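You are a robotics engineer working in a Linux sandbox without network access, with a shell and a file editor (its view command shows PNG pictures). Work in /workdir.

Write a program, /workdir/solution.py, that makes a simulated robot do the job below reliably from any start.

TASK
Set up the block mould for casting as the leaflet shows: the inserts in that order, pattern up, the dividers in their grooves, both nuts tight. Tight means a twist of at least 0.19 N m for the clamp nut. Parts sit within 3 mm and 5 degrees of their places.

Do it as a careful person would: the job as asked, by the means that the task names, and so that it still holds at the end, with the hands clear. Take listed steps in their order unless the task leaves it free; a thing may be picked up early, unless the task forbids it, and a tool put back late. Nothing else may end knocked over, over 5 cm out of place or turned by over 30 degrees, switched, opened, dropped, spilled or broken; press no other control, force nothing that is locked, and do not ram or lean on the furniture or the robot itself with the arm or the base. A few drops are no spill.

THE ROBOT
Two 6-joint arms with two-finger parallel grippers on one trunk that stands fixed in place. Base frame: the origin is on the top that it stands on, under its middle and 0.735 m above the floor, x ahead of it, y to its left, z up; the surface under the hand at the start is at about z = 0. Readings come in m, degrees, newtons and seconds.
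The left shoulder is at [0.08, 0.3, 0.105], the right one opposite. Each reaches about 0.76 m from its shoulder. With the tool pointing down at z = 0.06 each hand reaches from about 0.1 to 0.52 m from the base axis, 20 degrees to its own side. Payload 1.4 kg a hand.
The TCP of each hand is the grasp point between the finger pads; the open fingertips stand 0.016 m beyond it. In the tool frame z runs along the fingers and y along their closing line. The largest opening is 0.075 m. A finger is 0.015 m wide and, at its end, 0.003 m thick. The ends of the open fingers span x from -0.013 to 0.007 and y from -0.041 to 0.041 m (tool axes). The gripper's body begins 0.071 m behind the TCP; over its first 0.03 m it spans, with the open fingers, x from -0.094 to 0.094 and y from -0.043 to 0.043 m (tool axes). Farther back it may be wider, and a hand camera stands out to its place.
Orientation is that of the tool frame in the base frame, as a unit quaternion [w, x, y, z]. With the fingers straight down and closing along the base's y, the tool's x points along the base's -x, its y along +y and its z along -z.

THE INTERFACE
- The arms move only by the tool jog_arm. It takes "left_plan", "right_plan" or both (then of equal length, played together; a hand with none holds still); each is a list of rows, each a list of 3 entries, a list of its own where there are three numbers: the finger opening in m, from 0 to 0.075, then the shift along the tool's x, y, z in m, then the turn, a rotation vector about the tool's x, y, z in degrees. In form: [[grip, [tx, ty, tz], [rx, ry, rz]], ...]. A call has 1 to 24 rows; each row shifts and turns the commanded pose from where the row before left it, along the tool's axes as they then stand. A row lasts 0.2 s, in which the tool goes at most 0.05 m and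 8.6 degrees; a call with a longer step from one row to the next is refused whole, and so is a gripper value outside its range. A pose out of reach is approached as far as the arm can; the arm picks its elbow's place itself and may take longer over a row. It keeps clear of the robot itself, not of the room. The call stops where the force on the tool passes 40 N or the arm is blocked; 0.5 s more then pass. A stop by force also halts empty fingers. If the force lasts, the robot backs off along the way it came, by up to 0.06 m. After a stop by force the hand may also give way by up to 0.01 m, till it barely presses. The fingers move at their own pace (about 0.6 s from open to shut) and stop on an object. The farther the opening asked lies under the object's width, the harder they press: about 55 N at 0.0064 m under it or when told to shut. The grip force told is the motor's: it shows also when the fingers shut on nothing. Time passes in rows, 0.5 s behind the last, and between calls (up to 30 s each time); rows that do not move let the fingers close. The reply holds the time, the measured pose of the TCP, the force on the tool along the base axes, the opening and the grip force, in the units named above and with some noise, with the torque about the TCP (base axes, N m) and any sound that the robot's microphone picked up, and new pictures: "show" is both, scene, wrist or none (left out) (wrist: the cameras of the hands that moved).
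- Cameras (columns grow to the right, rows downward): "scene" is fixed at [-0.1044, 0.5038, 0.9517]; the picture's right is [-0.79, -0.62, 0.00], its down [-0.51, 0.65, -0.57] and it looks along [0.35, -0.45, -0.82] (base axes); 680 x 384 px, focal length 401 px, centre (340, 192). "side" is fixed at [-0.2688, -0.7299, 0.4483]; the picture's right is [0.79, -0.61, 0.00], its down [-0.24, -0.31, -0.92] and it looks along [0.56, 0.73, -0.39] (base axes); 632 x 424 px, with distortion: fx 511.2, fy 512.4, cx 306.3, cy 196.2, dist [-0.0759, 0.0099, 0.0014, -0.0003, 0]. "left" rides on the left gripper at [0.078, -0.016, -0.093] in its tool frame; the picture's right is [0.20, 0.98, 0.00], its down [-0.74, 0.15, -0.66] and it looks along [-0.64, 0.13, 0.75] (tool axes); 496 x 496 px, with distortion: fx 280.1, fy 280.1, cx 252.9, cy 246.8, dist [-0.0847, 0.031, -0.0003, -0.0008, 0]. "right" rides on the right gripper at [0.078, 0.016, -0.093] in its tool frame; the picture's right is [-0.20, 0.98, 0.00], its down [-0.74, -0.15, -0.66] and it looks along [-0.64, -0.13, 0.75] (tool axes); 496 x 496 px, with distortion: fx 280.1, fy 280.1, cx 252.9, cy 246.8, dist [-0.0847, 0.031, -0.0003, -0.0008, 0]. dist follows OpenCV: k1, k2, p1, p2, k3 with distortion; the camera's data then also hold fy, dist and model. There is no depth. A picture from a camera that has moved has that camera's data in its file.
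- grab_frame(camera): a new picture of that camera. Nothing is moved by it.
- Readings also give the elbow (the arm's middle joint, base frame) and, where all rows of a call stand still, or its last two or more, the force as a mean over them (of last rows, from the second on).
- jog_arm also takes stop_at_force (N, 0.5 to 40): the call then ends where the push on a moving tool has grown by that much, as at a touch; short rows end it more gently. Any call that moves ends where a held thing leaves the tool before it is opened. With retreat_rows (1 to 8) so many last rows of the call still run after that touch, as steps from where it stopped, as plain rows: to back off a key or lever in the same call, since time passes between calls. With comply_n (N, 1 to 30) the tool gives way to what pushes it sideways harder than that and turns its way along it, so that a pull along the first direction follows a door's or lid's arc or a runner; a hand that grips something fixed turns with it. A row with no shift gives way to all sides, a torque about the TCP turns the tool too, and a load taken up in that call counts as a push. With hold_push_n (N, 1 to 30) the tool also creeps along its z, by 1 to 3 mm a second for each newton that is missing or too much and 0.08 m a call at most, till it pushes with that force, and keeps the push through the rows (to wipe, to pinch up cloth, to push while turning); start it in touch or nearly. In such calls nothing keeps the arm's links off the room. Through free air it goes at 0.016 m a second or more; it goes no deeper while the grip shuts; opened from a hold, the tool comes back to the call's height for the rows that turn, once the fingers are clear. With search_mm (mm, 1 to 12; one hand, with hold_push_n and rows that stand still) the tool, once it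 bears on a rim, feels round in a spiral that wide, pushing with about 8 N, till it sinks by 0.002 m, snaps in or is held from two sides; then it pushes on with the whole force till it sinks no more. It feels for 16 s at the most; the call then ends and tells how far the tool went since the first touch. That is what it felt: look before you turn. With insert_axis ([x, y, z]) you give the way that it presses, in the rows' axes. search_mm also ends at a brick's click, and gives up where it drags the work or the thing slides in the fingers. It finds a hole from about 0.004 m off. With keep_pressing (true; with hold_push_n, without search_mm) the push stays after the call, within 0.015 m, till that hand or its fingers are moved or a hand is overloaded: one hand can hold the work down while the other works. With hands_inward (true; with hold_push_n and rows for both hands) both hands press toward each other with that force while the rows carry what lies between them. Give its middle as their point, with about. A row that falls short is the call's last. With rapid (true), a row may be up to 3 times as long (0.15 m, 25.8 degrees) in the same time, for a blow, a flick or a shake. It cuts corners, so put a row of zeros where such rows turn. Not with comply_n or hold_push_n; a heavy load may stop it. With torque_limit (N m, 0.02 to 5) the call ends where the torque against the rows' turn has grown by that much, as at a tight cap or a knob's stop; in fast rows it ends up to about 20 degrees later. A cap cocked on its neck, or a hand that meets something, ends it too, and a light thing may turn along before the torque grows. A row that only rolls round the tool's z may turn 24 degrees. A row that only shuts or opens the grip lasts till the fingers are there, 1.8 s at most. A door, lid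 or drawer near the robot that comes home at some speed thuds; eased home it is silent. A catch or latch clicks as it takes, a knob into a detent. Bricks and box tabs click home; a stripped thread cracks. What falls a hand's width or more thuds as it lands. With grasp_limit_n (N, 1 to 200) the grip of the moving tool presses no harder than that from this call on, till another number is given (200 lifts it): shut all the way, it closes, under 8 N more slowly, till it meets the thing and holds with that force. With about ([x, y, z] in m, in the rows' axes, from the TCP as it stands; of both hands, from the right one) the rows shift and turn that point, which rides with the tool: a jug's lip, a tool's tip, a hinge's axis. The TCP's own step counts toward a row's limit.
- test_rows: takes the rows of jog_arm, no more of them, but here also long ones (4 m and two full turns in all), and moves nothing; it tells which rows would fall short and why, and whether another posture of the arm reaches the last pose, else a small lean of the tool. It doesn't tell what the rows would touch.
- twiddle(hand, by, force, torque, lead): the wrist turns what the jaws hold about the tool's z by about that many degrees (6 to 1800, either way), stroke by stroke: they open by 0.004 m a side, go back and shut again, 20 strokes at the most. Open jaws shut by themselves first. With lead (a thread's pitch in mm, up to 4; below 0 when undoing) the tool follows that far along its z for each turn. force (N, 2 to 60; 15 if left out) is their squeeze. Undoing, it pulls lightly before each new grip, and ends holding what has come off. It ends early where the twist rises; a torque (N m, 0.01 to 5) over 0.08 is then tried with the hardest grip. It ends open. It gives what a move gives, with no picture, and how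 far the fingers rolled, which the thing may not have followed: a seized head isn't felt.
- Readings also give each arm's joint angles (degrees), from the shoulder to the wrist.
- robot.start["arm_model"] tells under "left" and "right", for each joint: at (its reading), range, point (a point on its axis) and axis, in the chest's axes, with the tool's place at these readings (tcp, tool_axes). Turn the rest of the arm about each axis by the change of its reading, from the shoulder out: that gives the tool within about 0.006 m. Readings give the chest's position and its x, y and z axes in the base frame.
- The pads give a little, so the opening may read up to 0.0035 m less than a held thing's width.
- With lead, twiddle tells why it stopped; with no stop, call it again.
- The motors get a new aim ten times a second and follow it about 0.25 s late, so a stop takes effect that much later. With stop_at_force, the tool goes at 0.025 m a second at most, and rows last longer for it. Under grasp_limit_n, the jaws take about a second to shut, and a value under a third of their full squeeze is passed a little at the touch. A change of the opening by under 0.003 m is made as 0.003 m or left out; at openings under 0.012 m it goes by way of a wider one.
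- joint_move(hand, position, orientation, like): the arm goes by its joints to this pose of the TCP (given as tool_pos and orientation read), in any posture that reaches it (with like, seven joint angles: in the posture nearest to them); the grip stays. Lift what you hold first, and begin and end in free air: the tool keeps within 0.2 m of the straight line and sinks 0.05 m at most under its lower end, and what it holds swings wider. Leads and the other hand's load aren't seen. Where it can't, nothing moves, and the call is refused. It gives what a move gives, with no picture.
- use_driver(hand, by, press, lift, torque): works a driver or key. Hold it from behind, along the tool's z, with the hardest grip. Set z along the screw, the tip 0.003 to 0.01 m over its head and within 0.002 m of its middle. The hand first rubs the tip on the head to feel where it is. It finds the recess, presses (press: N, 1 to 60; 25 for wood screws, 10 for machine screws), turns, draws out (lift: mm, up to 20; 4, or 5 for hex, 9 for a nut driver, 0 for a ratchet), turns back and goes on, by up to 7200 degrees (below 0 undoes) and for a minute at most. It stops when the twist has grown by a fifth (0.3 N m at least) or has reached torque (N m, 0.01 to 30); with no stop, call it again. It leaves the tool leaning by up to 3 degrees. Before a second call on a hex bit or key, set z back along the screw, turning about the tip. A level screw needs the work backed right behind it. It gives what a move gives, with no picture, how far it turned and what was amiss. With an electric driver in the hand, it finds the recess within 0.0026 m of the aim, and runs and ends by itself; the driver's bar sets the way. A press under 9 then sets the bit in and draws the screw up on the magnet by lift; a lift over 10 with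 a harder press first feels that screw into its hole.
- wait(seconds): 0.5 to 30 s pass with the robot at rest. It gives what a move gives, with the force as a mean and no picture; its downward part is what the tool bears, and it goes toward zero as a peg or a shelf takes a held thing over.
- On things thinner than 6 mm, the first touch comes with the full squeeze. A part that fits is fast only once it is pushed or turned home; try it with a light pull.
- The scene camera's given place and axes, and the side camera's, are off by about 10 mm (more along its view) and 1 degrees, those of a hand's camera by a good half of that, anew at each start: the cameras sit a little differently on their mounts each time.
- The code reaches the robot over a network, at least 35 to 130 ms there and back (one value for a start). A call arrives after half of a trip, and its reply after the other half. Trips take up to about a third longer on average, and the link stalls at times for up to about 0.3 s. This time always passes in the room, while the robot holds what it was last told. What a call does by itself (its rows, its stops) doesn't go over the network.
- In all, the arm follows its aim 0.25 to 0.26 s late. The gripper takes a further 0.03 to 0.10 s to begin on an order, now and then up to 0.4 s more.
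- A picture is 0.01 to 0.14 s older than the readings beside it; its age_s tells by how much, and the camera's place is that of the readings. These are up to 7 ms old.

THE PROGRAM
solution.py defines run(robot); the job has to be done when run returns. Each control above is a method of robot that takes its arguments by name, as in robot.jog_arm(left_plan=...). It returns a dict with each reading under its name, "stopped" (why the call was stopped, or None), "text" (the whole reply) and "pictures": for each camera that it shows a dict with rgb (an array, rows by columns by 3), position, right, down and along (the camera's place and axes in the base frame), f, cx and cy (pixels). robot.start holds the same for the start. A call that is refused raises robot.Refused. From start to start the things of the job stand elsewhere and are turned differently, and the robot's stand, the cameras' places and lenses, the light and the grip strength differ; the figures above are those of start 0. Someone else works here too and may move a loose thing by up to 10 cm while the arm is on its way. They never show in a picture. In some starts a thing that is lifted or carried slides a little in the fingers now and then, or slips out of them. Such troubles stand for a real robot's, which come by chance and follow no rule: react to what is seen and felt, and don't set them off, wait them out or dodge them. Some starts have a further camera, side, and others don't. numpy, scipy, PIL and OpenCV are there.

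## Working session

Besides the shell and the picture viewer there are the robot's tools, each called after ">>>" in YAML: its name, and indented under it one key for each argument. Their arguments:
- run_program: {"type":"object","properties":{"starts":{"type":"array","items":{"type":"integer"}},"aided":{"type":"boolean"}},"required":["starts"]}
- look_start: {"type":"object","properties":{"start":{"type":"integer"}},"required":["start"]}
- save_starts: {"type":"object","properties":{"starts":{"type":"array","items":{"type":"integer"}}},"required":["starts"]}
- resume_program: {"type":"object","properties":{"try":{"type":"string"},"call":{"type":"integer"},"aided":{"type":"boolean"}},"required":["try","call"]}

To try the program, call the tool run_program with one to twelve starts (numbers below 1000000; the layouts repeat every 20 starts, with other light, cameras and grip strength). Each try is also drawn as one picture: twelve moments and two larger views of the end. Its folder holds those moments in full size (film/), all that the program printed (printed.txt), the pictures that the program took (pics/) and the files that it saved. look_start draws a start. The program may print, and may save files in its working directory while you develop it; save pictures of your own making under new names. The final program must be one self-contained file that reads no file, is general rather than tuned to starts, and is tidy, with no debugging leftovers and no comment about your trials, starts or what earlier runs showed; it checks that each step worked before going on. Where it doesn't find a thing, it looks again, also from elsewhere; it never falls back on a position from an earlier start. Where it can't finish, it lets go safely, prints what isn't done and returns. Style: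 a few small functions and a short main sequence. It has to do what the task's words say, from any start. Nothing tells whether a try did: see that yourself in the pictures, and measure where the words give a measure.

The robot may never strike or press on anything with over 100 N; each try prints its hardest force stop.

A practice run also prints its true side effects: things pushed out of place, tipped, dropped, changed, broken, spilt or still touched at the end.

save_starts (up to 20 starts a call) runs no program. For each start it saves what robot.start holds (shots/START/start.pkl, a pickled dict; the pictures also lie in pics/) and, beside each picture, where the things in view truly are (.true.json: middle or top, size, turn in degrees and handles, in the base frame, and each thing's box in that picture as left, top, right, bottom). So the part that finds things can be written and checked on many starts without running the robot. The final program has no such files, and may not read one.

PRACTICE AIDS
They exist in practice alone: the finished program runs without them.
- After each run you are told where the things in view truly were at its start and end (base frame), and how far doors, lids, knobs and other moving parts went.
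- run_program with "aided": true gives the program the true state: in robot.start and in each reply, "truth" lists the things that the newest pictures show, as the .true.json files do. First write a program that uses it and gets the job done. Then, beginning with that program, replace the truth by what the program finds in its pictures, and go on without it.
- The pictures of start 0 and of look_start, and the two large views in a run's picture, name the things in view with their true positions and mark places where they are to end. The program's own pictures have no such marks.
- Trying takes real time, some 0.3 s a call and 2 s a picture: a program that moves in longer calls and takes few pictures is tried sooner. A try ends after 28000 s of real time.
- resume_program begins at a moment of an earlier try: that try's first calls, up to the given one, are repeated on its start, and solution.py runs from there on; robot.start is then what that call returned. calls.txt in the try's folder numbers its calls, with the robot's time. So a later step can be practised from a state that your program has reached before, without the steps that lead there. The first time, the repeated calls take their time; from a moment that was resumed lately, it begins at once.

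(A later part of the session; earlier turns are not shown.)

```bash
cd /workdir && cat src/a_core.py src/b_shapes.py src/c_links.py src/c_parts.py
```

```text
"""Sets up the block mould: inserts, rails, dividers, clamp bars, nuts.

The hand cameras measure every part by matching the edges of its model to the picture.
Lengths are in metres, angles in degrees, poses are 4 x 4 matrices in the base frame.
"""
import collections
import contextlib
import itertools

import cv2
import numpy as np
from numpy.linalg import inv, norm
from scipy import ndimage
from scipy.optimize import least_squares, linear_sum_assignment
from scipy.spatial import ConvexHull, cKDTree
from scipy.spatial.transform import Rotation

MM = 0.001
UP = np.array([0.0, 0.0, 1.0])


class Trouble(Exception):
    """A step did not work out."""


# ---------------------------------------------------------------- poses

def shift(x=0.0, y=0.0, z=0.0):
    x, y, z = np.broadcast_arrays(x, y, z)
    pose = np.tile(np.eye(4), x.shape + (1, 1))
    pose[..., :3, 3] = np.stack([x, y, z], -1)
    return pose


def turn(axis, degrees):
    angle = np.radians(degrees)
    i, j = {"x": (1, 2), "y": (2, 0), "z": (0, 1)}[axis]
    pose = np.tile(np.eye(4), np.shape(angle) + (1, 1))
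    pose[..., i, i] = pose[..., j, j] = np.cos(angle)
    pose[..., j, i], pose[..., i, j] = np.sin(angle), -np.sin(angle)
    return pose


def from_step(step):
    """The pose for a shift and a rotation vector."""
    pose = shift(*step[..., :3].T)
    pose[..., :3, :3] = Rotation.from_rotvec(step[..., 3:], degrees=True).as_matrix()
    return pose


def to_step(pose):
    return np.concatenate([pose[..., :3, 3], Rotation.from_matrix(pose[..., :3, :3]).as_rotvec(degrees=True)], -1)


def between(start, end, step):
    """Poses along the straight way, both ends included; a degree counts as a millimetre."""
    way = to_step(inv(start) @ end)
    count = int(max(norm(way[:3]), norm(way[3:]) * MM) / step) + 2
    return start @ from_step(np.linspace(0, 1, count)[:, None] * way)


def carry(pose, points):
    return points @ np.swapaxes(pose[..., :3, :3], -1, -2) + pose[..., None, :3, 3]


def place_of(pose):
    return shift(*pose[:3, 3])


def yaw_of(vector):
    return np.degrees(np.arctan2(vector[1], vector[0]))


def tilt_of(pose):
    return np.degrees(np.arccos(np.clip(pose[..., 2, 2], -1, 1)))


def hand_down(yaw, pitch):
    """Fingers down, the camera behind them as seen along yaw, the tips swung ahead by pitch."""
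    return turn("z", yaw) @ turn("y", 180.0 - np.asarray(pitch))


def spread(x, y, z, about_x, about_y, about_z):
    """Standard deviations of a pose, given in millimetres and degrees."""
    return np.array([x * MM, y * MM, z * MM, about_x, about_y, about_z])


# ---------------------------------------------------------------- shapes (built from millimetres)

class Shape:
    """Convex solids for sight lines and clearance, and the lines that show in a picture."""

    def __init__(self, planes=(), dots=(), edges=(), drums=()):
        self.planes = np.reshape(planes, (-1, 14, 4))
        self.dots = np.reshape(dots, (-1, 3))
        self.edges = np.reshape(edges, (-1, 2, 3))
        self.drums = np.reshape(drums, (-1, 3, 3))

    def __add__(self, other):
        return Shape(*map(np.concatenate, zip(vars(self).values(), vars(other).values())))

    def at(self, pose):
        drums = np.concatenate([carry(pose, self.drums[:, :2]), self.drums[:, 2:]], 1)
        return Shape(self.planes @ inv(pose), carry(pose, self.dots), carry(pose, self.edges), drums)

    def bare(self):
        return Shape(self.planes, self.dots)

    def near(self, point, reach):
        heights = self.planes[..., :3] @ point + self.planes[..., 3]
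        return Shape(self.planes[heights.max(-1) < reach], self.dots[norm(self.dots - point, axis=1) < reach])

    def lines_from(self, eye):
        """The short pieces of all edges and of the drums' outlines."""
        lines = [self.edges]
        for bottom, top, (radius, _, _) in self.drums:
            axis = (top - bottom) / norm(top - bottom)
            side = np.cross(axis, eye - bottom)
            sine = min(radius / norm(side), 1.0)
            side /= norm(side)
            for sign in (-1, 1):
                out = radius * (sign * side * np.sqrt(1 - sine ** 2) + np.cross(side, axis) * sine)
                lines.append(pieces(bottom + out, top + out, 2 * MM))
        return np.concatenate(lines)

    def distance(self, points):
        """How far points lie outside the solids (negative: inside)."""
        heights = points @ self.planes[..., :3].reshape(-1, 3).T + self.planes[..., 3].ravel()
        return heights.reshape(points.shape[:-1] + self.planes.shape[:2]).max(-1).min(-1, initial=1.0)

    def hides(self, eye, points, margin):
        """Which points lie behind the solids, these grown by the margin."""
        start = self.planes[..., :3] @ eye + self.planes[..., 3] - margin
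        rate = np.einsum("nc,mkc->nmk", points - eye, self.planes[..., :3])
        crossing = -start / np.where(rate == 0, 1e-12, rate)
        enter = np.where(rate < 0, crossing, 0.0).max(-1)
        leave = np.where(rate >= 0, crossing, 1.0).min(-1)
        return (np.maximum(enter, 0.0) < np.minimum(leave, 1.0)).any(-1)


def pieces(start, end, length):
    points = np.linspace(start, end, max(2, int(norm(end - start) / length)) + 1)
    return np.stack([points[:-1], points[1:]], 1)


def line(*corners, length=3):
    corners = np.array(corners, float) * MM
    return Shape(edges=np.concatenate([pieces(a, b, length * MM) for a, b in zip(corners, corners[1:])]))


def rectangle(xs, ys, z, length=3):
    return line(*[(xs[i], ys[j], z) for i, j in ((0, 0), (1, 0), (1, 1), (0, 1), (0, 0))], length=length)


def circle(x, y, z, radius):
    angles = np.linspace(0, 2 * np.pi, int(2 * radius) + 7)
    points = np.c_[x + radius * np.cos(angles), y + radius * np.sin(angles), np.full(len(angles), z)] * MM
    return Shape(edges=np.stack([points[:-1], points[1:]], 1))


def solid(corners, spacing=8):
    """The convex hull of the corners, with dots along its ridges."""
    hull = ConvexHull(np.array(corners, float) * MM)
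    planes = np.unique(hull.equations.round(7) + 0.0, axis=0)
    if len(planes) > 14: raise ValueError(len(planes))  #dev
    touching = np.abs(hull.points @ planes[:, :3].T + planes[:, 3]) < 1e-6
    ridges = [pieces(hull.points[i], hull.points[j], spacing * MM) for i, j in itertools.combinations(hull.vertices, 2)
              if (touching[i] & touching[j]).sum() > 1]
    return Shape(np.resize(planes, (14, 4)), np.unique(np.concatenate(ridges).reshape(-1, 3).round(6), axis=0))


def box(xs, ys, zs, length=3):
    uprights = [line((x, y, zs[0]), (x, y, zs[1]), length=length) for x in xs for y in ys]
    rims = [rectangle(xs, ys, z, length) for z in zs]
    return sum(uprights + rims, solid(list(itertools.product(xs, ys, zs)), 3 * length))


def drum(x, y, zs, radius, sides=12):
    angles = np.arange(sides) * 2 * np.pi / sides
    body = solid([(x + radius * np.cos(a), y + radius * np.sin(a), z) for a in angles for z in zs])
    return body + Shape(drums=np.array([(x, y, zs[0]), (x, y, zs[1]), (radius, 0, 0)]) * MM)


# ---------------------------------------------------------------- the arm's geometry

SHOULDER_OUT, SHOULDER_UP = 0.02, 0.105
UPPER_ARM, FOREARM, FOREARM_BEND, WRIST_LINK = 0.264, 0.25225, 13.76, 0.074
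WRIST_TO_TOOL = shift(0.044, 0.0, 0.1663)


def link_poses(joints, foot):
    """Shoulder, elbow, wrist and tool for joint angles (swing, three bends, lean, roll)."""
    swing, lift, bend, pitch, lean, roll = np.moveaxis(joints, -1, 0)
    shoulder = shift(*foot, SHOULDER_UP) @ turn("z", swing) @ shift(SHOULDER_OUT) @ turn("y", lift)
    elbow = shoulder @ shift(z=UPPER_ARM) @ turn("y", bend - FOREARM_BEND)
    wrist = elbow @ shift(z=FOREARM) @ turn("y", pitch + FOREARM_BEND) @ shift(z=WRIST_LINK)
    return shoulder, elbow, wrist, wrist @ turn("x", lean) @ turn("z", roll) @ WRIST_TO_TOOL


def joints_for(tool, foot):
    """The joint angles for tool poses; NaN where the arm is too short."""
    wrist = tool @ inv(WRIST_TO_TOOL)
    x, y, z = np.moveaxis(wrist[..., :3, 3] - [*foot, SHOULDER_UP], -1, 0)
    swing = np.degrees(np.arctan2(y, x))
    axes = turn("z", -swing) @ wrist
    total = np.arctan2(axes[..., 0, 2], axes[..., 2, 2]) % (2 * np.pi)
    out = np.hypot(x, y) - SHOULDER_OUT - WRIST_LINK * np.sin(total)
    z = z - WRIST_LINK * np.cos(total)
    with np.errstate(invalid="ignore"):
        knee = np.arccos((out ** 2 + z ** 2 - UPPER_ARM ** 2 - FOREARM ** 2) / (2 * UPPER_ARM * FOREARM))
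    lift = np.arctan2(out, z) - np.arctan2(FOREARM * np.sin(knee), UPPER_ARM + FOREARM * np.cos(knee))
    bend = knee + np.radians(FOREARM_BEND)
    lean = -np.arcsin(np.clip(axes[..., 1, 2], -1, 1))
    roll = np.arctan2(axes[..., 1, 0], axes[..., 1, 1])
    return np.degrees(np.stack([np.radians(swing), lift, bend, total - lift - bend, lean, roll], -1))


# ---------------------------------------------------------------- the mould's parts and the hand

POST_X, POST_Y, STUD_TOP = 38, 101, 59.5
POCKETS_Y, GROOVES_Y = (56, 0, -56), (84, 28, -28, -84)
RACK_X, RACK_Y = -70, (-215, -260, -305, -350)
PLATE_TOP, BOARD_TOP = 21.5 * MM, 9.5 * MM


def plate_shape():
    shape = box((-70, 70), (-125, 125), (-12, 0), 5) + line((-54, -125, 0), (-54, 125, 0), length=5)
    for y in POCKETS_Y:
        shape += rectangle((-25, 25), (y - 25, y + 25), 0, 4)
    for x, y in itertools.product((-POST_X, POST_X), (-POST_Y, 0, POST_Y)):
        shape += drum(x, y, (0, 49 if y else 59), 3, 6)
    return shape


def insert_shape():
    return box((-24.5, 24.5), (-24.5, 24.5), (0, 17.8), 2)


def rail_shape():
    """The holes lie on the y axis; the grooves open toward -x."""
    outline = [(9, 113), (-13, 113)]
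    for y in GROOVES_Y:
        outline += [(-13, y + 3.5), (-7.5, y + 3.5), (-7.5, y - 3.5), (-13, y - 3.5)]
    outline += [(-13, -113), (9, -113), (9, 113)]
    shape = box((-13, 9), (-113, 113), (0, 40)).bare()
    for z in (0, 40):
        shape += line(*[(x, y, z) for x, y in outline])
        shape += sum((circle(0, y, z, 3.7) for y in (-POST_Y, 0, POST_Y)), Shape())
    return sum((line((x, y, 0), (x, y, 40), length=4) for x, y in outline[1:] if x != -7.5), shape)


def bar_shape():
    holes = [circle(0, y, z, 3.7) for y in (-POST_Y, 0, POST_Y) for z in (0, 8)]
    return sum(holes, box((-12, 12), (-113, 113), (0, 8)))


def divider_shape():
    return box((-30, 30), (-3, 3), (0, 40), 2)


def nut_shape():
    rims = [circle(0, 0, z, radius) for z, radius in ((0, 8), (5, 13.1), (16, 13.1), (0, 3), (16, 3))]
    return sum(rims, drum(0, 0, (0, 5), 8) + drum(0, 0, (5, 16), 13.1))


def finger_shape():
    """The finger on the +y side, its pad at y = 0."""
    levels = [(16, -6, 2.7), (-11, -31, 7.4), (-43, -62, 21), (-71, -94, 27)]
    corners = [[(x, y, z) for x in (4.5, far) for y in (0, thick)] for z, far, thick in levels]
    outline = line((4.5, 0, 16), (4.5, 2.7, 16), (4.5, 7.4, -10.8), (4.5, 17.9, -36), length=1.5)
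    outline += line((-6, 0, 16), (-8.8, 0, 13), (-16.5, 0, 5), (-35.3, 1.1, -16), length=1.5)
    return outline + solid(sum(corners[:2], []), 5) + solid(sum(corners[1:], []), 10)


def fittings_shape():
    """The dividers' rack and the battens for the bars, which are fixed to the work board."""
    rack = [box((RACK_X - 25, RACK_X + 25), (y + side - 3, y + side + 3), (-12, 0), 4) for y in RACK_Y for side in (-7, 7)]
    battens = [box((25, 135), (y - 5, y + 5), (-12, -4), 5) for y in (-370, -230)]
    return sum(rack + battens, Shape()).bare()


PLATE, FITTINGS, FINGER = plate_shape(), fittings_shape(), finger_shape()
SLAB, STRIP = box((-160, 200), (-450, 450), (-21, -12), 10), box((-70, -54), (-125, 125), (-12, 0))
FINGERTIP, PADS = shift(-0.75 * MM, 0, 16 * MM), shift(-2.5 * MM, 0, 9 * MM)
PITCHES = (-30, -20, -10, 0, 7, 14, 21, 28, 35, 42)
MIRROR = np.diag([1.0, -1.0, 1.0, 1.0])
PALM = box((-94, 12), (-60, 60), (-110, -69), 8).bare()
WRIST = box((-80, -8), (-36, 36), (-200, -110), 10).bare()
CAMERA_BODY = box((-20, 20), (-20, 20), (-25, 2), 5).bare()


def hand_shape(opening):
    finger = FINGER.at(shift(y=opening / 2))
    return PALM + finger + finger.at(MIRROR)


def grasps(yaws, heights, offsets=(0,), pitches=PITCHES, leans=(), point=FINGERTIP, frame=np.eye(4), penalty=0):
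    """Hand poses in a part's frame with a point of the fingers at a height, and what speaks against each."""
    attitudes = [(pitch, 0) for pitch in pitches] + [(0, lean) for lean in leans]
    yaw, height, offset, pitch, lean = np.array([(*spot, *attitude) for spot in itertools.product(yaws, heights, offsets)
                                                 for attitude in attitudes]).T
    height = height + 5 * np.abs(np.sin(np.radians(pitch))) * (point is FINGERTIP)
    spots = frame @ shift(z=height * MM) @ turn("z", yaw) @ shift(offset * MM)
    awkward = np.abs(offset) / 30 + np.minimum(((pitch - 3) / 20) ** 2, 9) + np.abs(lean) * 0.7
    return spots @ hand_down(0, pitch) @ turn("x", lean) @ inv(point), awkward + penalty


def marks(spots, z):
    """For points in the holes and grooves of a top face: a point on the face before, the point, one behind."""
    return np.array([[(x + aside, y + along, z) for along in (-6.5, inside, 6.5)]
                     for x, y in spots for aside in (-1, 1) for inside in (-2, 0, 2)]) * MM


class Kind:
    """A sort of loose part: its shape and colours, how it is held and how far it sinks in.

    It lies at one of its leans, after a fall also at one of its falls, and comes upright from one of its rightings.
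    """

    def __init__(self, name, count, shape, colours, twins, holds, sink, squeeze=200, marks=None,
                 leans=(0,), falls=(), rightings=(0,)):
        self.name, self.count, self.shape, self.colours, self.twins = name, count, shape, colours, np.array(twins)
        self.grasps, self.awkward = map(np.concatenate, zip(*holds))
        self.sink, self.squeeze, self.marks, self.rightings = sink * MM, squeeze, marks, rightings
        self.middle, self.size = shift(*(shape.dots.min(0) + shape.dots.max(0)) / 2), np.ptp(shape.dots, axis=0)
        self.length = self.size.max()
        self.rests, self.falls = ([self.leaning(lean) for lean in angles] for angles in (leans, falls))

    def leaning(self, degrees):
        """The part on the floor, its middle over the origin, tipped about its long axis."""
        pose = turn("x" if self.size[0] > self.size[1] + MM else "y", degrees) @ inv(self.middle)
        return shift(z=-carry(pose, self.shape.dots)[:, 2].min()) @ pose

    def width(self, grasp):
        return self.size[np.abs(grasp[:3, 1]).argmax()]


# Colours are polygons over log(red / green) and log(blue / green).
PINK = [(0.3, 0.3), (0.85, 0.3), (0.85, -0.05), (0.7, -0.25), (0.3, -0.03)]
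GREEN = [(-1.2, -0.15), (-0.2, -0.15), (-0.12, -1.6), (-1.2, -1.6)]
BLUE = [(-1.2, 0.1), (-0.3, 0.1), (-0.25, 0.8), (-1.2, 0.8)]
BROWN = [(0.37, -0.3), (0.8, -0.4), (1.2, -0.9), (1.2, -1.9), (0.6, -1.9), (0.42, -0.8)]
RED = [(0.75, 0.0), (2.5, 0.2), (2.5, -0.9), (1.3, -0.8), (0.8, -0.3)]
GREY = [(-0.2, -0.2), (0.18, -0.2), (0.18, 0.25), (-0.2, 0.25)]
BRASS = [(-0.1, -0.3), (0.06, -0.33), (0.28, -0.68), (0.42, -1.1), (0.55, -1.9), (0.1, -1.9)]

TOO_AWKWARD = 6  # such a grasp will do to move a part, but not to seat it
SAME, HALF_TURN, QUARTERS, ALL_ROUND = np.eye(4), turn("z", 180), (0, 90, 180, 270), range(0, 360, 15)
ALONG, HOLES = (-60, -42, -14, 0, 14, 42, 60), [(0, y) for y in (-POST_Y, 0, POST_Y)]
DRAWN_BACK = (-42, -37, -32, -26, -14, 0)
SIDEWAYS = tuple(side + lean for side in (-90, 90) for lean in (-39, -32, -22, 0, 22, 32, 39))
INSERTS = [Kind(name + " insert", 1, insert_shape(), colours, turn("z", QUARTERS), sink=4, squeeze=22,
                holds=[grasps(QUARTERS, [7]), grasps(QUARTERS, [9], (-14, 0, 7, 14), DRAWN_BACK, penalty=TOO_AWKWARD)])
           for name, colours in (("flower", PINK), ("pyramid", GREEN), ("ring", BLUE))]
RAIL = Kind("rail", 2, rail_shape(), BROWN, [SAME], sink=STUD_TOP, falls=(90, -90), rightings=(22, -22, 90, -90),
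            holds=[grasps((90, 270), [21], ALONG, leans=(-20, -10, 10, 20), frame=shift(-2 * MM))]
            + [grasps((90, 270), [2.5], (-56, -28, 0, 28, 56), (-10, 0, 14, 28, 40), penalty=TOO_AWKWARD, frame=side)
               for side in shift(-2 * MM, 0, 20 * MM) @ turn("y", (90, -90))],
            marks=marks(HOLES + [(-10, y) for y in GROOVES_Y], 40))
DIVIDER = Kind("divider", 4, divider_shape(), None, [SAME, HALF_TURN], sink=40, falls=(90,), rightings=(0, 90, -90),
               holds=[grasps((0, 180), [27])]
               + [grasps((90, 270), (-1.5, 0), (-8, 0, 8), (-39, -35, 0, 38, 44), penalty=TOO_AWKWARD, frame=side)
                  for side in shift(z=20 * MM) @ turn("x", (90, -90))])
BAR = Kind("clamp bar", 2, bar_shape(), RED, [SAME, HALF_TURN], sink=STUD_TOP - 40,
           holds=[grasps((90, 270), [1], ALONG, leans=(-10, 10))], marks=marks(HOLES, 8))
BAR.rests.append(shift(z=8 * MM) @ BAR.rests[0])
NUT = Kind("nut", 2, nut_shape(), BRASS, turn("z", ALL_ROUND), sink=STUD_TOP - 48,
           leans=(0, 44, 90), rightings=(0, 22, -22, 90),
           holds=[grasps(ALL_ROUND, [11.5], pitches=PITCHES + SIDEWAYS, point=PADS),
                  grasps(ALL_ROUND, [13], [-4], DRAWN_BACK, point=PADS, penalty=TOO_AWKWARD),
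                  grasps(ALL_ROUND, (4, 18), pitches=SIDEWAYS, point=PADS, penalty=TOO_AWKWARD)])
KINDS = INSERTS + [RAIL, DIVIDER, BAR, NUT]
```

```bash
cd /workdir && cat src/d_view.py src/e_arm.py
```

```text
# ---------------------------------------------------------------- pictures

SIZE = 544
FAINT_EDGE = 0.025
DEPTHS = range(-16, 17, 4)


class View:
    """A hand-camera picture, freed of distortion, with the camera's pose and the hand in front of it."""

    def __init__(self, picture, camera, hand, grey=0.0):
        self.camera, self.hand, self.focal, self.located = camera, hand, picture["f"], False
        lens = np.array([[picture["f"], 0, picture["cx"]], [0, picture.get("fy", picture["f"]), picture["cy"]], [0, 0, 1]])
        plain = np.array([[self.focal, 0, SIZE / 2], [0, self.focal, SIZE / 2], [0, 0, 1]])
        source, _ = cv2.initUndistortRectifyMap(lens, np.array(picture.get("dist", np.zeros(5))), None, plain,
                                                (SIZE, SIZE), cv2.CV_32FC2)
        rgb = cv2.remap(np.float32(picture["rgb"]), source, None, cv2.INTER_CUBIC, borderMode=cv2.BORDER_REPLICATE)
        self.rgb = np.maximum(rgb, 0)
        self.inside = np.zeros((SIZE, SIZE), bool)
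        self.inside[3:-3, 3:-3] = ((source > 3) & (source < np.array(picture["rgb"].shape[1::-1]) - 4)).all(-1)[3:-3, 3:-3]
        self.tones = np.log(self.rgb + 12)
        levels = np.log(cv2.GaussianBlur(self.rgb, None, 0.9) + 2)
        self.chroma = levels[..., ::2] - levels[..., 1:2] - grey
        self.free = self.inside.copy()
        for planes in hand.planes:
            self.free &= ~self.covered_by(hand.dots[Shape(planes).distance(hand.dots) < 1e-5], 2)
        smooth = cv2.GaussianBlur(self.tones, None, 0.8)
        slope = (cv2.Scharr(smooth, -1, 1, 0) + 1j * cv2.Scharr(smooth, -1, 0, 1)) / 32
        heading = (slope ** 2).mean(-1)
        heading *= self.inside / (cv2.dilate(np.abs(heading), np.ones((3, 3))) + FAINT_EDGE ** 2)
        self.headings = np.dstack([heading.real, heading.imag]).astype(np.float32)

    @property
    def eye(self):
        return self.camera[:3, 3]

    def move(self, motion):
        self.camera, self.hand = motion @ self.camera, self.hand.at(motion)

    def pixels(self, points):
        local = carry(inv(self.camera), points)
        return local[..., :2] / np.maximum(local[..., 2:], 0.01) * self.focal + SIZE / 2

    def points_at(self, pixels, height):
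        """Where the sight lines through pixels come down to a height."""
        rays = (pixels - SIZE / 2) / self.focal @ self.camera[:3, :2].T + self.camera[:3, 2]
        return self.eye + rays * (height - self.eye[2]) / np.minimum(rays[..., 2:], -0.01)

    def covered_by(self, points, grown=0):
        mask = np.zeros((SIZE, SIZE), np.uint8)
        cv2.fillConvexPoly(mask, cv2.convexHull(np.int32(self.pixels(points) * 8)), 1, shift=3)
        return cv2.dilate(mask, np.ones((2 * grown + 1,) * 2)) > 0

    def tint(self, colours):
        """Where the picture has one of the colours."""
        table = cv2.fillPoly(np.zeros((SIZE, SIZE), np.uint8), [np.int32(np.multiply(colours, 100) + SIZE / 2)], 1)
        return np.float32(look_up(table, self.chroma * 100 + SIZE / 2) * (self.rgb.max(-1) > 12) * self.inside)

    def pale(self):
        """Where the picture is grey, and lighter than its surroundings."""
        light = cv2.GaussianBlur(self.rgb[..., 2], None, 1.5)
        return self.tint(GREY) * (light > 1.35 * cv2.medianBlur(np.uint8(np.minimum(light, 255)), 121) + 4)

    def shows(self, points, hiders=Shape()):
        ahead = (points - self.eye) @ self.camera[:3, 2] > 0.02
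        seen = ahead & look_up(self.inside, self.pixels(points))
        seen[seen] = ~(self.hand + hiders).hides(self.eye, points[seen], 0.6 * MM)
        return seen

    def lines(self, shape, hiders=Shape()):
        """The pieces of a shape's edges that this picture can show."""
        lines = shape.lines_from(self.eye)
        lines = lines[self.shows(lines.mean(1), hiders)]
        lines = lines[~shape.hides(self.eye, lines.mean(1), -0.15 * MM)]
        return lines[norm(np.diff(self.pixels(lines), axis=1)[:, 0], axis=1) > 0.8]

    def crossings(self, lines):
        """Middles and normals of line pieces in the picture."""
        ends = self.pixels(lines)
        along = ends[..., 1, :] - ends[..., 0, :]
        return ends.mean(-2), along[..., ::-1] * [1, -1] / (norm(along, axis=-1, keepdims=True) + 1e-9)

    def edges_near(self, middles, normals, reach):
        """Offsets along the normals to the nearest clear edge, and its strength."""
        offsets = np.arange(-reach - 2, reach + 2.1, 0.5)
        across = middles[:, None] + offsets[:, None] * normals[:, None]
        along = (normals[:, ::-1] * [1, -1])[:, None]
        profile = sum(cv2.remap(self.rgb, np.float32(across + k * along), None, cv2.INTER_CUBIC) + 12 for k in range(-2, 3))
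        profile /= np.maximum(profile.mean(1, keepdims=True), 12)
        slope = norm(ndimage.gaussian_filter1d(profile, 1.5, axis=1, order=1), axis=2) * 2 / np.sqrt(3)
        before, here, after = slope[:, 2:-4], slope[:, 3:-3], slope[:, 4:-2]
        merit = ((here > before) & (here >= after)) * here / (here + FAINT_EDGE) / (1 + (offsets[3:-3] / reach) ** 2)
        best = np.arange(len(merit)), merit.argmax(1)
        bend = np.minimum(before - 2 * here + after, -1e-9)[best]
        return offsets[3:-3][best[1]] + 0.25 * (before - after)[best] / bend, here[best] * (merit[best] > 0)


def look_up(image, pixels):
    column, row = np.moveaxis(np.clip(np.rint(pixels), 0, SIZE - 1).astype(int), -1, 0)
    return image[row, column]


# ---------------------------------------------------------------- matching a model to a picture

def rarity(lines):
    """Weights that let the few lines across a long part count nearly as much as the many along it."""
    ways = np.diff(lines, axis=1)[:, 0]
    ways /= norm(ways, axis=1, keepdims=True)
    weights = ((np.abs(ways @ ways.T) > 0.8).sum(1) + 8.0) ** -0.75
    return weights / weights.sum()


class Match:
    """The motion that brings a shape onto its edges in a picture, within a spread about a pivot."""

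    def __init__(self, view, shape, pivot, spread, hiders=Shape(), tint=None):
        self.view, self.pivot, self.spread = view, pivot, spread
        self.step, self.count, self.share, self.doubt = np.zeros(6), 0, 0.0, spread
        lines = view.lines(shape, hiders)
        if len(lines) >= 12:
            self.search(lines, shape.dots[view.shows(shape.dots, hiders)], tint)
        for reaches in ((2.5, 2.0), (1.5, 1.5, 1.5)):
            lines = carry(inv(self.motion), view.lines(shape.at(self.motion), hiders))
            for reach in reaches if len(lines) >= 12 else ():
                self.refine(lines, reach)

    @property
    def motion(self):
        return self.motions(self.step)

    def motions(self, steps):
        """Steps are counted in standard deviations."""
        return self.pivot @ from_step(steps * self.spread) @ inv(self.pivot)

    def moved(self, steps, lines):
        return carry(self.motions(steps), lines.reshape(-1, 3)).reshape(steps.shape[:-1] + lines.shape)

    def search(self, lines, dots, tint):
        """Draws ever closer crowds of poses round those that lie best on edges and on the part's colour."""
        view, random = self.view, np.random.default_rng(0)
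        lines = lines[np.argsort(random.exponential(size=len(lines)) / rarity(lines))[:140]]
        dots, weights = dots[random.permutation(len(dots))[:60]], rarity(lines)
        tint = None if tint is None else cv2.GaussianBlur(tint, None, 1)

        def ranked(steps, blur):
            middles, normals = view.crossings(self.moved(steps, lines))
            headings = look_up(cv2.GaussianBlur(view.headings, None, blur), middles)
            nx, ny = np.moveaxis(normals, -1, 0)
            score = np.maximum(headings[..., 0] * (nx * nx - ny * ny) + headings[..., 1] * 2 * nx * ny, 0) @ weights
            if tint is not None and len(dots):
                score += 0.5 * look_up(tint, view.pixels(self.moved(steps, dots))).mean(1)
            return steps[np.argsort(0.002 * (steps ** 2).sum(1) - score)]

        steps = np.r_[[np.zeros(6)], random.normal(size=(1200, 6))]
        for _ in range(9):
            scatter = np.median(norm(view.pixels(self.moved(steps[:100], lines[:, 0])).std(0), axis=-1))
            best = ranked(steps, np.clip(scatter / 4, 0.7, 3.0))[:20]
            if scatter < 1.2:
                break
            noise = random.multivariate_normal(np.zeros(6), np.cov(best.T) + 1e-6 * np.eye(6), 300)
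            steps = np.r_[best[random.integers(0, 20, 300) * random.integers(1, 21, 300) // 20] + 0.7 * noise, best]
        slides = np.linspace(-4, 4, 81)[:, None, None] * np.eye(6)[:3]
        self.step = ranked(best[0] + slides.reshape(-1, 6), 0.7)[0]

    def refine(self, lines, reach):
        middles, normals = self.view.crossings(self.moved(self.step + np.r_[[np.zeros(6)], 0.01 * np.eye(6)], lines))
        offsets, strength = self.view.edges_near(middles[0], normals[0], reach)
        rates = ((middles[1:] - middles[0]) * normals[0]).sum(-1).T / 0.01
        change = np.zeros(6)
        for scale in (reach / 2, reach / 3, reach / 4):
            misses = offsets - rates @ change
            weights = strength ** 2 / (strength ** 2 + FAINT_EDGE ** 2) / (1 + (misses / scale) ** 2)
            stiffness = rates.T * weights @ rates + np.eye(6)
            change = np.linalg.solve(stiffness, rates.T * weights @ offsets - self.step)
        self.step = self.step + change
        found = (np.abs(offsets - rates @ change) < 0.7) & (strength > 0.4 * FAINT_EDGE)
        self.count, self.share = found.sum(), found @ rarity(lines)
        self.doubt = np.sqrt(np.diag(inv(stiffness))) * self.spread


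def by_marks(view, kind, pose, may_turn):
    """A long part slid along itself, or turned round, where its holes and grooves clearly stand out more so."""
    slides = shift(y=np.arange(-62, 63) * MM)
    poses = np.concatenate([pose @ slides] + [pose @ kind.middle @ HALF_TURN @ inv(kind.middle) @ slides] * may_turn)
    pixels = view.pixels(carry(poses, kind.marks.reshape(-1, 3))).reshape(len(poses), -1, 3, 2)
    before, inside, behind = np.moveaxis(look_up(cv2.GaussianBlur(view.tones, None, 0.8), pixels), 2, 0)
    contrast = np.minimum(norm(inside - before, axis=-1), norm(inside - behind, axis=-1)) - norm(before - behind, axis=-1) / 2
    score = (np.clip(contrast, 0, 0.4) * look_up(view.free, pixels).all(-1)).sum(1)
    score[len(slides):] *= 0.65
    best = np.flatnonzero(score >= 0.95 * score.max())
    return poses[best[len(best) // 2]] if score.max() > 1.3 * score[61:64].max() + 0.8 else None


def turned_round(before, after):
    return before[:3, 0] @ after[:3, 0] < 0


def measure(view, kind, pose, doubt, hiders=Shape(), pads=None):
    """The pose near a guess at which a part best fits the picture, and how well it fits (0 to 1)."""
    tint = view.tint(kind.colours) if kind.colours else None
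    pivot = pose @ kind.middle if pads is None else pads
    match = Match(view, kind.shape.at(pose), pivot, doubt, hiders, tint)
    pose = match.motion @ pose
    slid = None if kind.marks is None else by_marks(view, kind, pose, may_turn=pads is None)
    if slid is not None:
        other = Match(view, kind.shape.at(slid), pivot, np.minimum(doubt, spread(1, 1, 1, 1, 1, 1)), hiders, tint)
        DEV.log("    slide", to_step(inv(pose) @ slid) * U, "%.2f %.2f" % (match.share, other.share))  #dev
        if other.share > match.share - (0.12 if turned_round(pose, slid) else 0.02):
            match, pose = other, other.motion @ slid
    DEV.match(view, kind.name, match, kind.shape.at(pose), hiders)  #dev
    if tint is None:
        return pose, match.share
    dots = carry(pose, kind.shape.dots)
    body = view.covered_by(dots) & view.free
    halo = view.covered_by(dots, 5) & view.free
    glare = view.rgb[..., :2].min(-1) > 235
    overlap = np.maximum(tint, glare)[body].sum() / (body.sum() + tint[halo & ~body].sum() + 1)
    return pose, np.sqrt(match.share * overlap) * min(1, look_up(view.inside, view.pixels(dots)).mean() / 0.7)


def at_best_depth(view, kind, pose, hiders):
    """Tries a small part nearer and farther along the line of sight, where a search is most easily misled."""
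    sight = (pose[:3, 3] - view.eye) / norm(pose[:3, 3] - view.eye)
    fits = [measure(view, kind, shift(*sight * depth * MM) @ pose, spread(0.8, 0.8, 0.8, 2, 2, 1), hiders) for depth in DEPTHS]
    return fits[np.argmax([fit - 0.002 * abs(depth) for (_, fit), depth in zip(fits, DEPTHS)])]


# ---------------------------------------------------------------- an arm

WIDE_OPEN = 0.075
LOWEST = np.array([-140, -85, 30, -86, -85, -115])
HIGHEST = np.array([140, 115, 170, 86, 85, 115])
FRICTION = np.array([0.25, 0.7, 0.6, 0.6, 0.4, 0.45])
TREMBLE = np.repeat([1.9, -1.7, 1.5, -1.3, 1.1, -0.9, 0.7, -0.5, 0], 2)[:-1, None] * FRICTION * [1, 1, -1, 1, 1, 1]
SWAY_ROWS = np.array([8, 8, 8, 7, 7, 5.4])
CALIBRATION_SPREAD = np.r_[5.0, [3.0] * 5, spread(0.3, 0.3, 0.3, 0.3, 0.3, 0.3), 30 * MM, 30 * MM, 5 * MM]


def camera_of(picture):
    pose = shift(*picture["position"])
    pose[:3, :3] = Rotation.from_matrix(np.c_[picture["right"], picture["down"], picture["along"]]).as_matrix()
    return pose


class Arm:
    """Moves one arm, and learns from its camera how far the readings lie from the truth."""

    def __init__(self, robot, side):
        self.robot, self.side = robot, side
        self.outward = 1 if side == "left" else -1
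        self.foot = np.add(robot.start["arm_model"][side]["point"][0], robot.start["chest position"])[:2]
        self.errors, self.sightings, self.fix, self.swayed, self.mount_known = np.zeros(15), [], np.eye(4), 0, False
        self.grip, self.command, self.lag, self.grey = WIDE_OPEN, None, np.zeros(6), np.array([0.03, -0.06])
        self.note(robot.start)
        self.plain_mount = inv(self.reading) @ camera_of(robot.start["pictures"][side])

    def note(self, reply):
        self.reply, self.opening = reply, reply[self.side + "_width"]
        self.reading = shift(*reply[self.side + "_tool_pos"])
        self.reading[:3, :3] = Rotation.from_quat(np.roll(reply[self.side + "_orientation"], -1)).as_matrix()
        angles = np.delete(reply[self.side + "_joint angles"], 2) - [0, 0, 0, 0, 90, 0]
        angles *= [-self.outward, 1, 1, 1, -self.outward, -self.outward]
        finer = joints_for(self.reading, self.foot)
        self.joints = finer if np.abs(finer - angles).max() < 1 else angles

    def model(self, joints, errors):
        """The true pose of the hand, given the errors of the joints (6), the camera's mount (6) and the foot (3)."""
        return shift(*errors[12:]) @ link_poses(joints + errors[:6], self.foot)[-1]

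    def mount_for(self, errors):
        return FINGERTIP @ from_step(errors[6:12]) @ inv(FINGERTIP) @ self.plain_mount

    def pose_at(self, joints):
        return self.fix @ self.model(joints, self.errors)

    @property
    def pose(self):
        return self.pose_at(self.joints)

    @property
    def stand(self):
        """Where the arm's foot is, as measured against the mould."""
        return self.foot + self.errors[12:14]

    def solve(self, poses):
        """The readings at which the hand truly stands at the poses."""
        return joints_for(inv(self.fix @ shift(*self.errors[12:])) @ poses, self.foot) - self.errors[:6]

    def reach(self, poses):
        joints = self.solve(poses)
        if (self.margin(joints) < -3).any():
            raise Trouble("a pose is out of reach")
        return joints

    def body(self, opening):
        return (hand_shape(opening) + WRIST + CAMERA_BODY.at(self.plain_mount)).bare()

    def margin(self, joints):
        """Degrees to the nearest joint limit; negative out of reach."""
        return np.nan_to_num(np.minimum(joints - LOWEST, HIGHEST - joints).min(-1), nan=-99.0)

    def learn(self, camera):
        """Takes in where the camera truly is now."""
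        self.sightings.append((self.joints, camera))
        joints, cameras = map(np.array, zip(*self.sightings[-40:] + self.sightings[:8]))

        def misses(scaled):
            errors = scaled * CALIBRATION_SPREAD
            apart = to_step(self.mount_for(errors) @ inv(cameras) @ self.model(joints, errors))
            return np.r_[(apart / spread(1.5, 1.5, 1.5, 0.4, 0.4, 0.4)).ravel(), scaled]

        self.errors = least_squares(misses, self.errors / CALIBRATION_SPREAD, loss="soft_l1", f_scale=2).x * CALIBRATION_SPREAD
        self.fix = camera @ inv(self.model(self.joints, self.errors) @ self.mount_for(self.errors))

    def find_mount(self):
        """Tells from the fingers' outline where the camera sits on the hand."""
        view = self.picture()
        fingers, view.hand = Shape(edges=view.hand.edges), Shape()
        pivot = place_of(self.pose @ FINGERTIP) @ inv(place_of(view.camera)) @ view.camera
        match = max((Match(view, fingers, pivot, spread(size, size, 1.6 * size, 0.6, 0.6, 0.6)) for size in (4, 7, 10)),
                    key=lambda match: match.share)
        DEV.log("mount", self.side, match.share, match.step * match.spread * U)  #dev
        if match.share > 0.8:
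            self.plain_mount = inv(match.motion @ self.pose) @ view.camera
        return match.share > 0.8

    def picture(self):
        picture = self.robot.grab_frame(camera=self.side)["pictures"][self.side]
        view = View(picture, self.pose @ self.mount_for(self.errors), hand_shape(self.opening).at(self.pose), self.grey)
        DEV.view(self, view, picture)  #dev
        return view

    def anchor(self):
        """Makes the command known again, after the start or a stop of either arm."""
        x, y, z, w = Rotation.from_matrix(self.reading[:3, :3]).as_quat()
        self.command = self.joints
        with contextlib.suppress(self.robot.Refused):
            self.note(self.robot.joint_move(hand=self.side, position=self.reading[:3, 3].tolist(), orientation=[w, x, y, z],
                                            like=self.reply[self.side + "_joint angles"]))

    def plan(self, path):
        """The rows from each entry of a path of joints to the next, as a call takes them."""
        poses = link_poses(np.array(path), self.foot)[-1]
        steps = to_step(inv(poses[:-1]) @ poses[1:])
        return {self.side + "_plan": [[float(self.grip), step[:3].tolist(), step[3:].tolist()] for step in steps]}

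    def gets_to(self, pose, margin):
        """Asks the robot whether the hand stays clear of its body at a pose that is nearer to it by a margin."""
        inward = min(np.r_[self.stand - pose[:2, 3], 0], np.r_[-pose[:2, 3], 0], key=norm)
        if norm(inward) > 0.25:
            return True
        goal = self.solve(shift(*inward / norm(inward) * margin) @ pose)
        path = np.linspace(self.joints if self.command is None else self.command, goal, 9)
        return self.margin(goal) > 0 and "no clear posture" not in self.robot.test_rows(**self.plan(path))["text"]

    def follow(self, path, **options):
        """Commands the joints through a path, a row for each entry or more. True if nothing stopped it."""
        if self.command is None:
            self.anchor()
        points = [self.command]
        for joints in path:
            step = to_step(inv(link_poses(points[-1], self.foot)[-1]) @ link_poses(joints, self.foot)[-1])
            count = max(norm(step[:3]) / 0.035, norm(step[3:]) / 8.2, np.abs(joints - points[-1]).max() / 11)
            points += list(np.linspace(points[-1], joints, int(count / (2.5 if "rapid" in options else 1)) + 2)[1:])
        for first in range(0, len(points) - 1, 24):
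            try:
                self.note(self.robot.jog_arm(**self.plan(points[first:first + 25]), **options))
            except self.robot.Refused as refusal:
                self.command = None
                raise Trouble("a move was refused") from refusal
            DEV.jog(self, points[first + 1:first + 25], options)  #dev
            if self.reply["stopped"] or "out of reach" in self.reply["text"]:
                self.command = None
                return False
        self.command = points[-1]
        return True

    def set_grip(self, opening, **options):
        self.grip = opening
        self.follow([self.joints if self.command is None else self.command], **options)

    def glide(self, *poses, step=10 * MM, **options):
        """Goes straight from pose to pose, leading each joint by its friction."""
        legs = [self.reach(between(start, end, step)) for start, end in zip((self.pose,) + poses, poses)]
        led = [leg[1:] + 0.8 * FRICTION * np.clip((leg[-1] - leg[0]) / 0.3, -1, 1) for leg in legs]
        return self.follow(np.concatenate(led) + self.lag, **options)

    def rise(self, height):
        """Goes straight up by a height, or as much of it as is within reach."""
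        poses = shift(z=np.linspace(0, height, 8)[1:]) @ self.pose
        within = np.logical_and.accumulate(self.margin(self.solve(poses)) > -2)
        return not within.any() or self.glide(poses[within][-1])

    def shimmy(self, poses, pivot, sway, step):
        """Goes from pose to pose while swaying about a pivot, so that a held part finds its way in."""
        way = np.concatenate([between(start, end, step)[1:] for start, end in zip(poses, poses[1:])])
        waves = np.sin(2 * np.pi * ((self.swayed + np.arange(len(way)))[:, None] / SWAY_ROWS + [0.25, 0, 0, 0, 0, 0]))
        path = self.reach(pivot @ from_step(waves * sway) @ inv(pivot) @ way)
        lead = 0.8 * FRICTION * np.clip(np.diff(path, axis=0, prepend=[self.joints]) / 0.08, -1, 1)
        self.swayed += len(way)
        return self.follow(path + lead + self.lag)

    def relax(self):
        """Stops pressing on what the hand touches."""
        self.follow([self.joints + self.lag])

    def miss(self, pose, points, upright=1.0):
        """How far points fixed to the hand lie from where they would with the hand at the pose."""
        return norm((carry(pose, points) - carry(self.pose, points)) * [1, 1, upright], axis=1).max()

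    def settle(self, pose, points, tolerance, tries=3, upright=1.0):
        """Brings the hand to a near pose with a dying tremble, which takes the friction out of the joints."""
        for _ in range(tries):
            if self.miss(pose, points, upright) < tolerance:
                break
            goal = self.reach(pose)
            self.follow(goal + self.lag + TREMBLE)
            self.lag = np.clip(self.lag + 0.4 * (goal - self.joints), -3, 3)
            DEV.log("   settle", round(self.miss(pose, points, upright) * 1e3, 2), to_step(inv(place_of(pose)) @ self.pose @ inv(pose) @ place_of(pose)) * U, "lag", self.lag)  #dev
```

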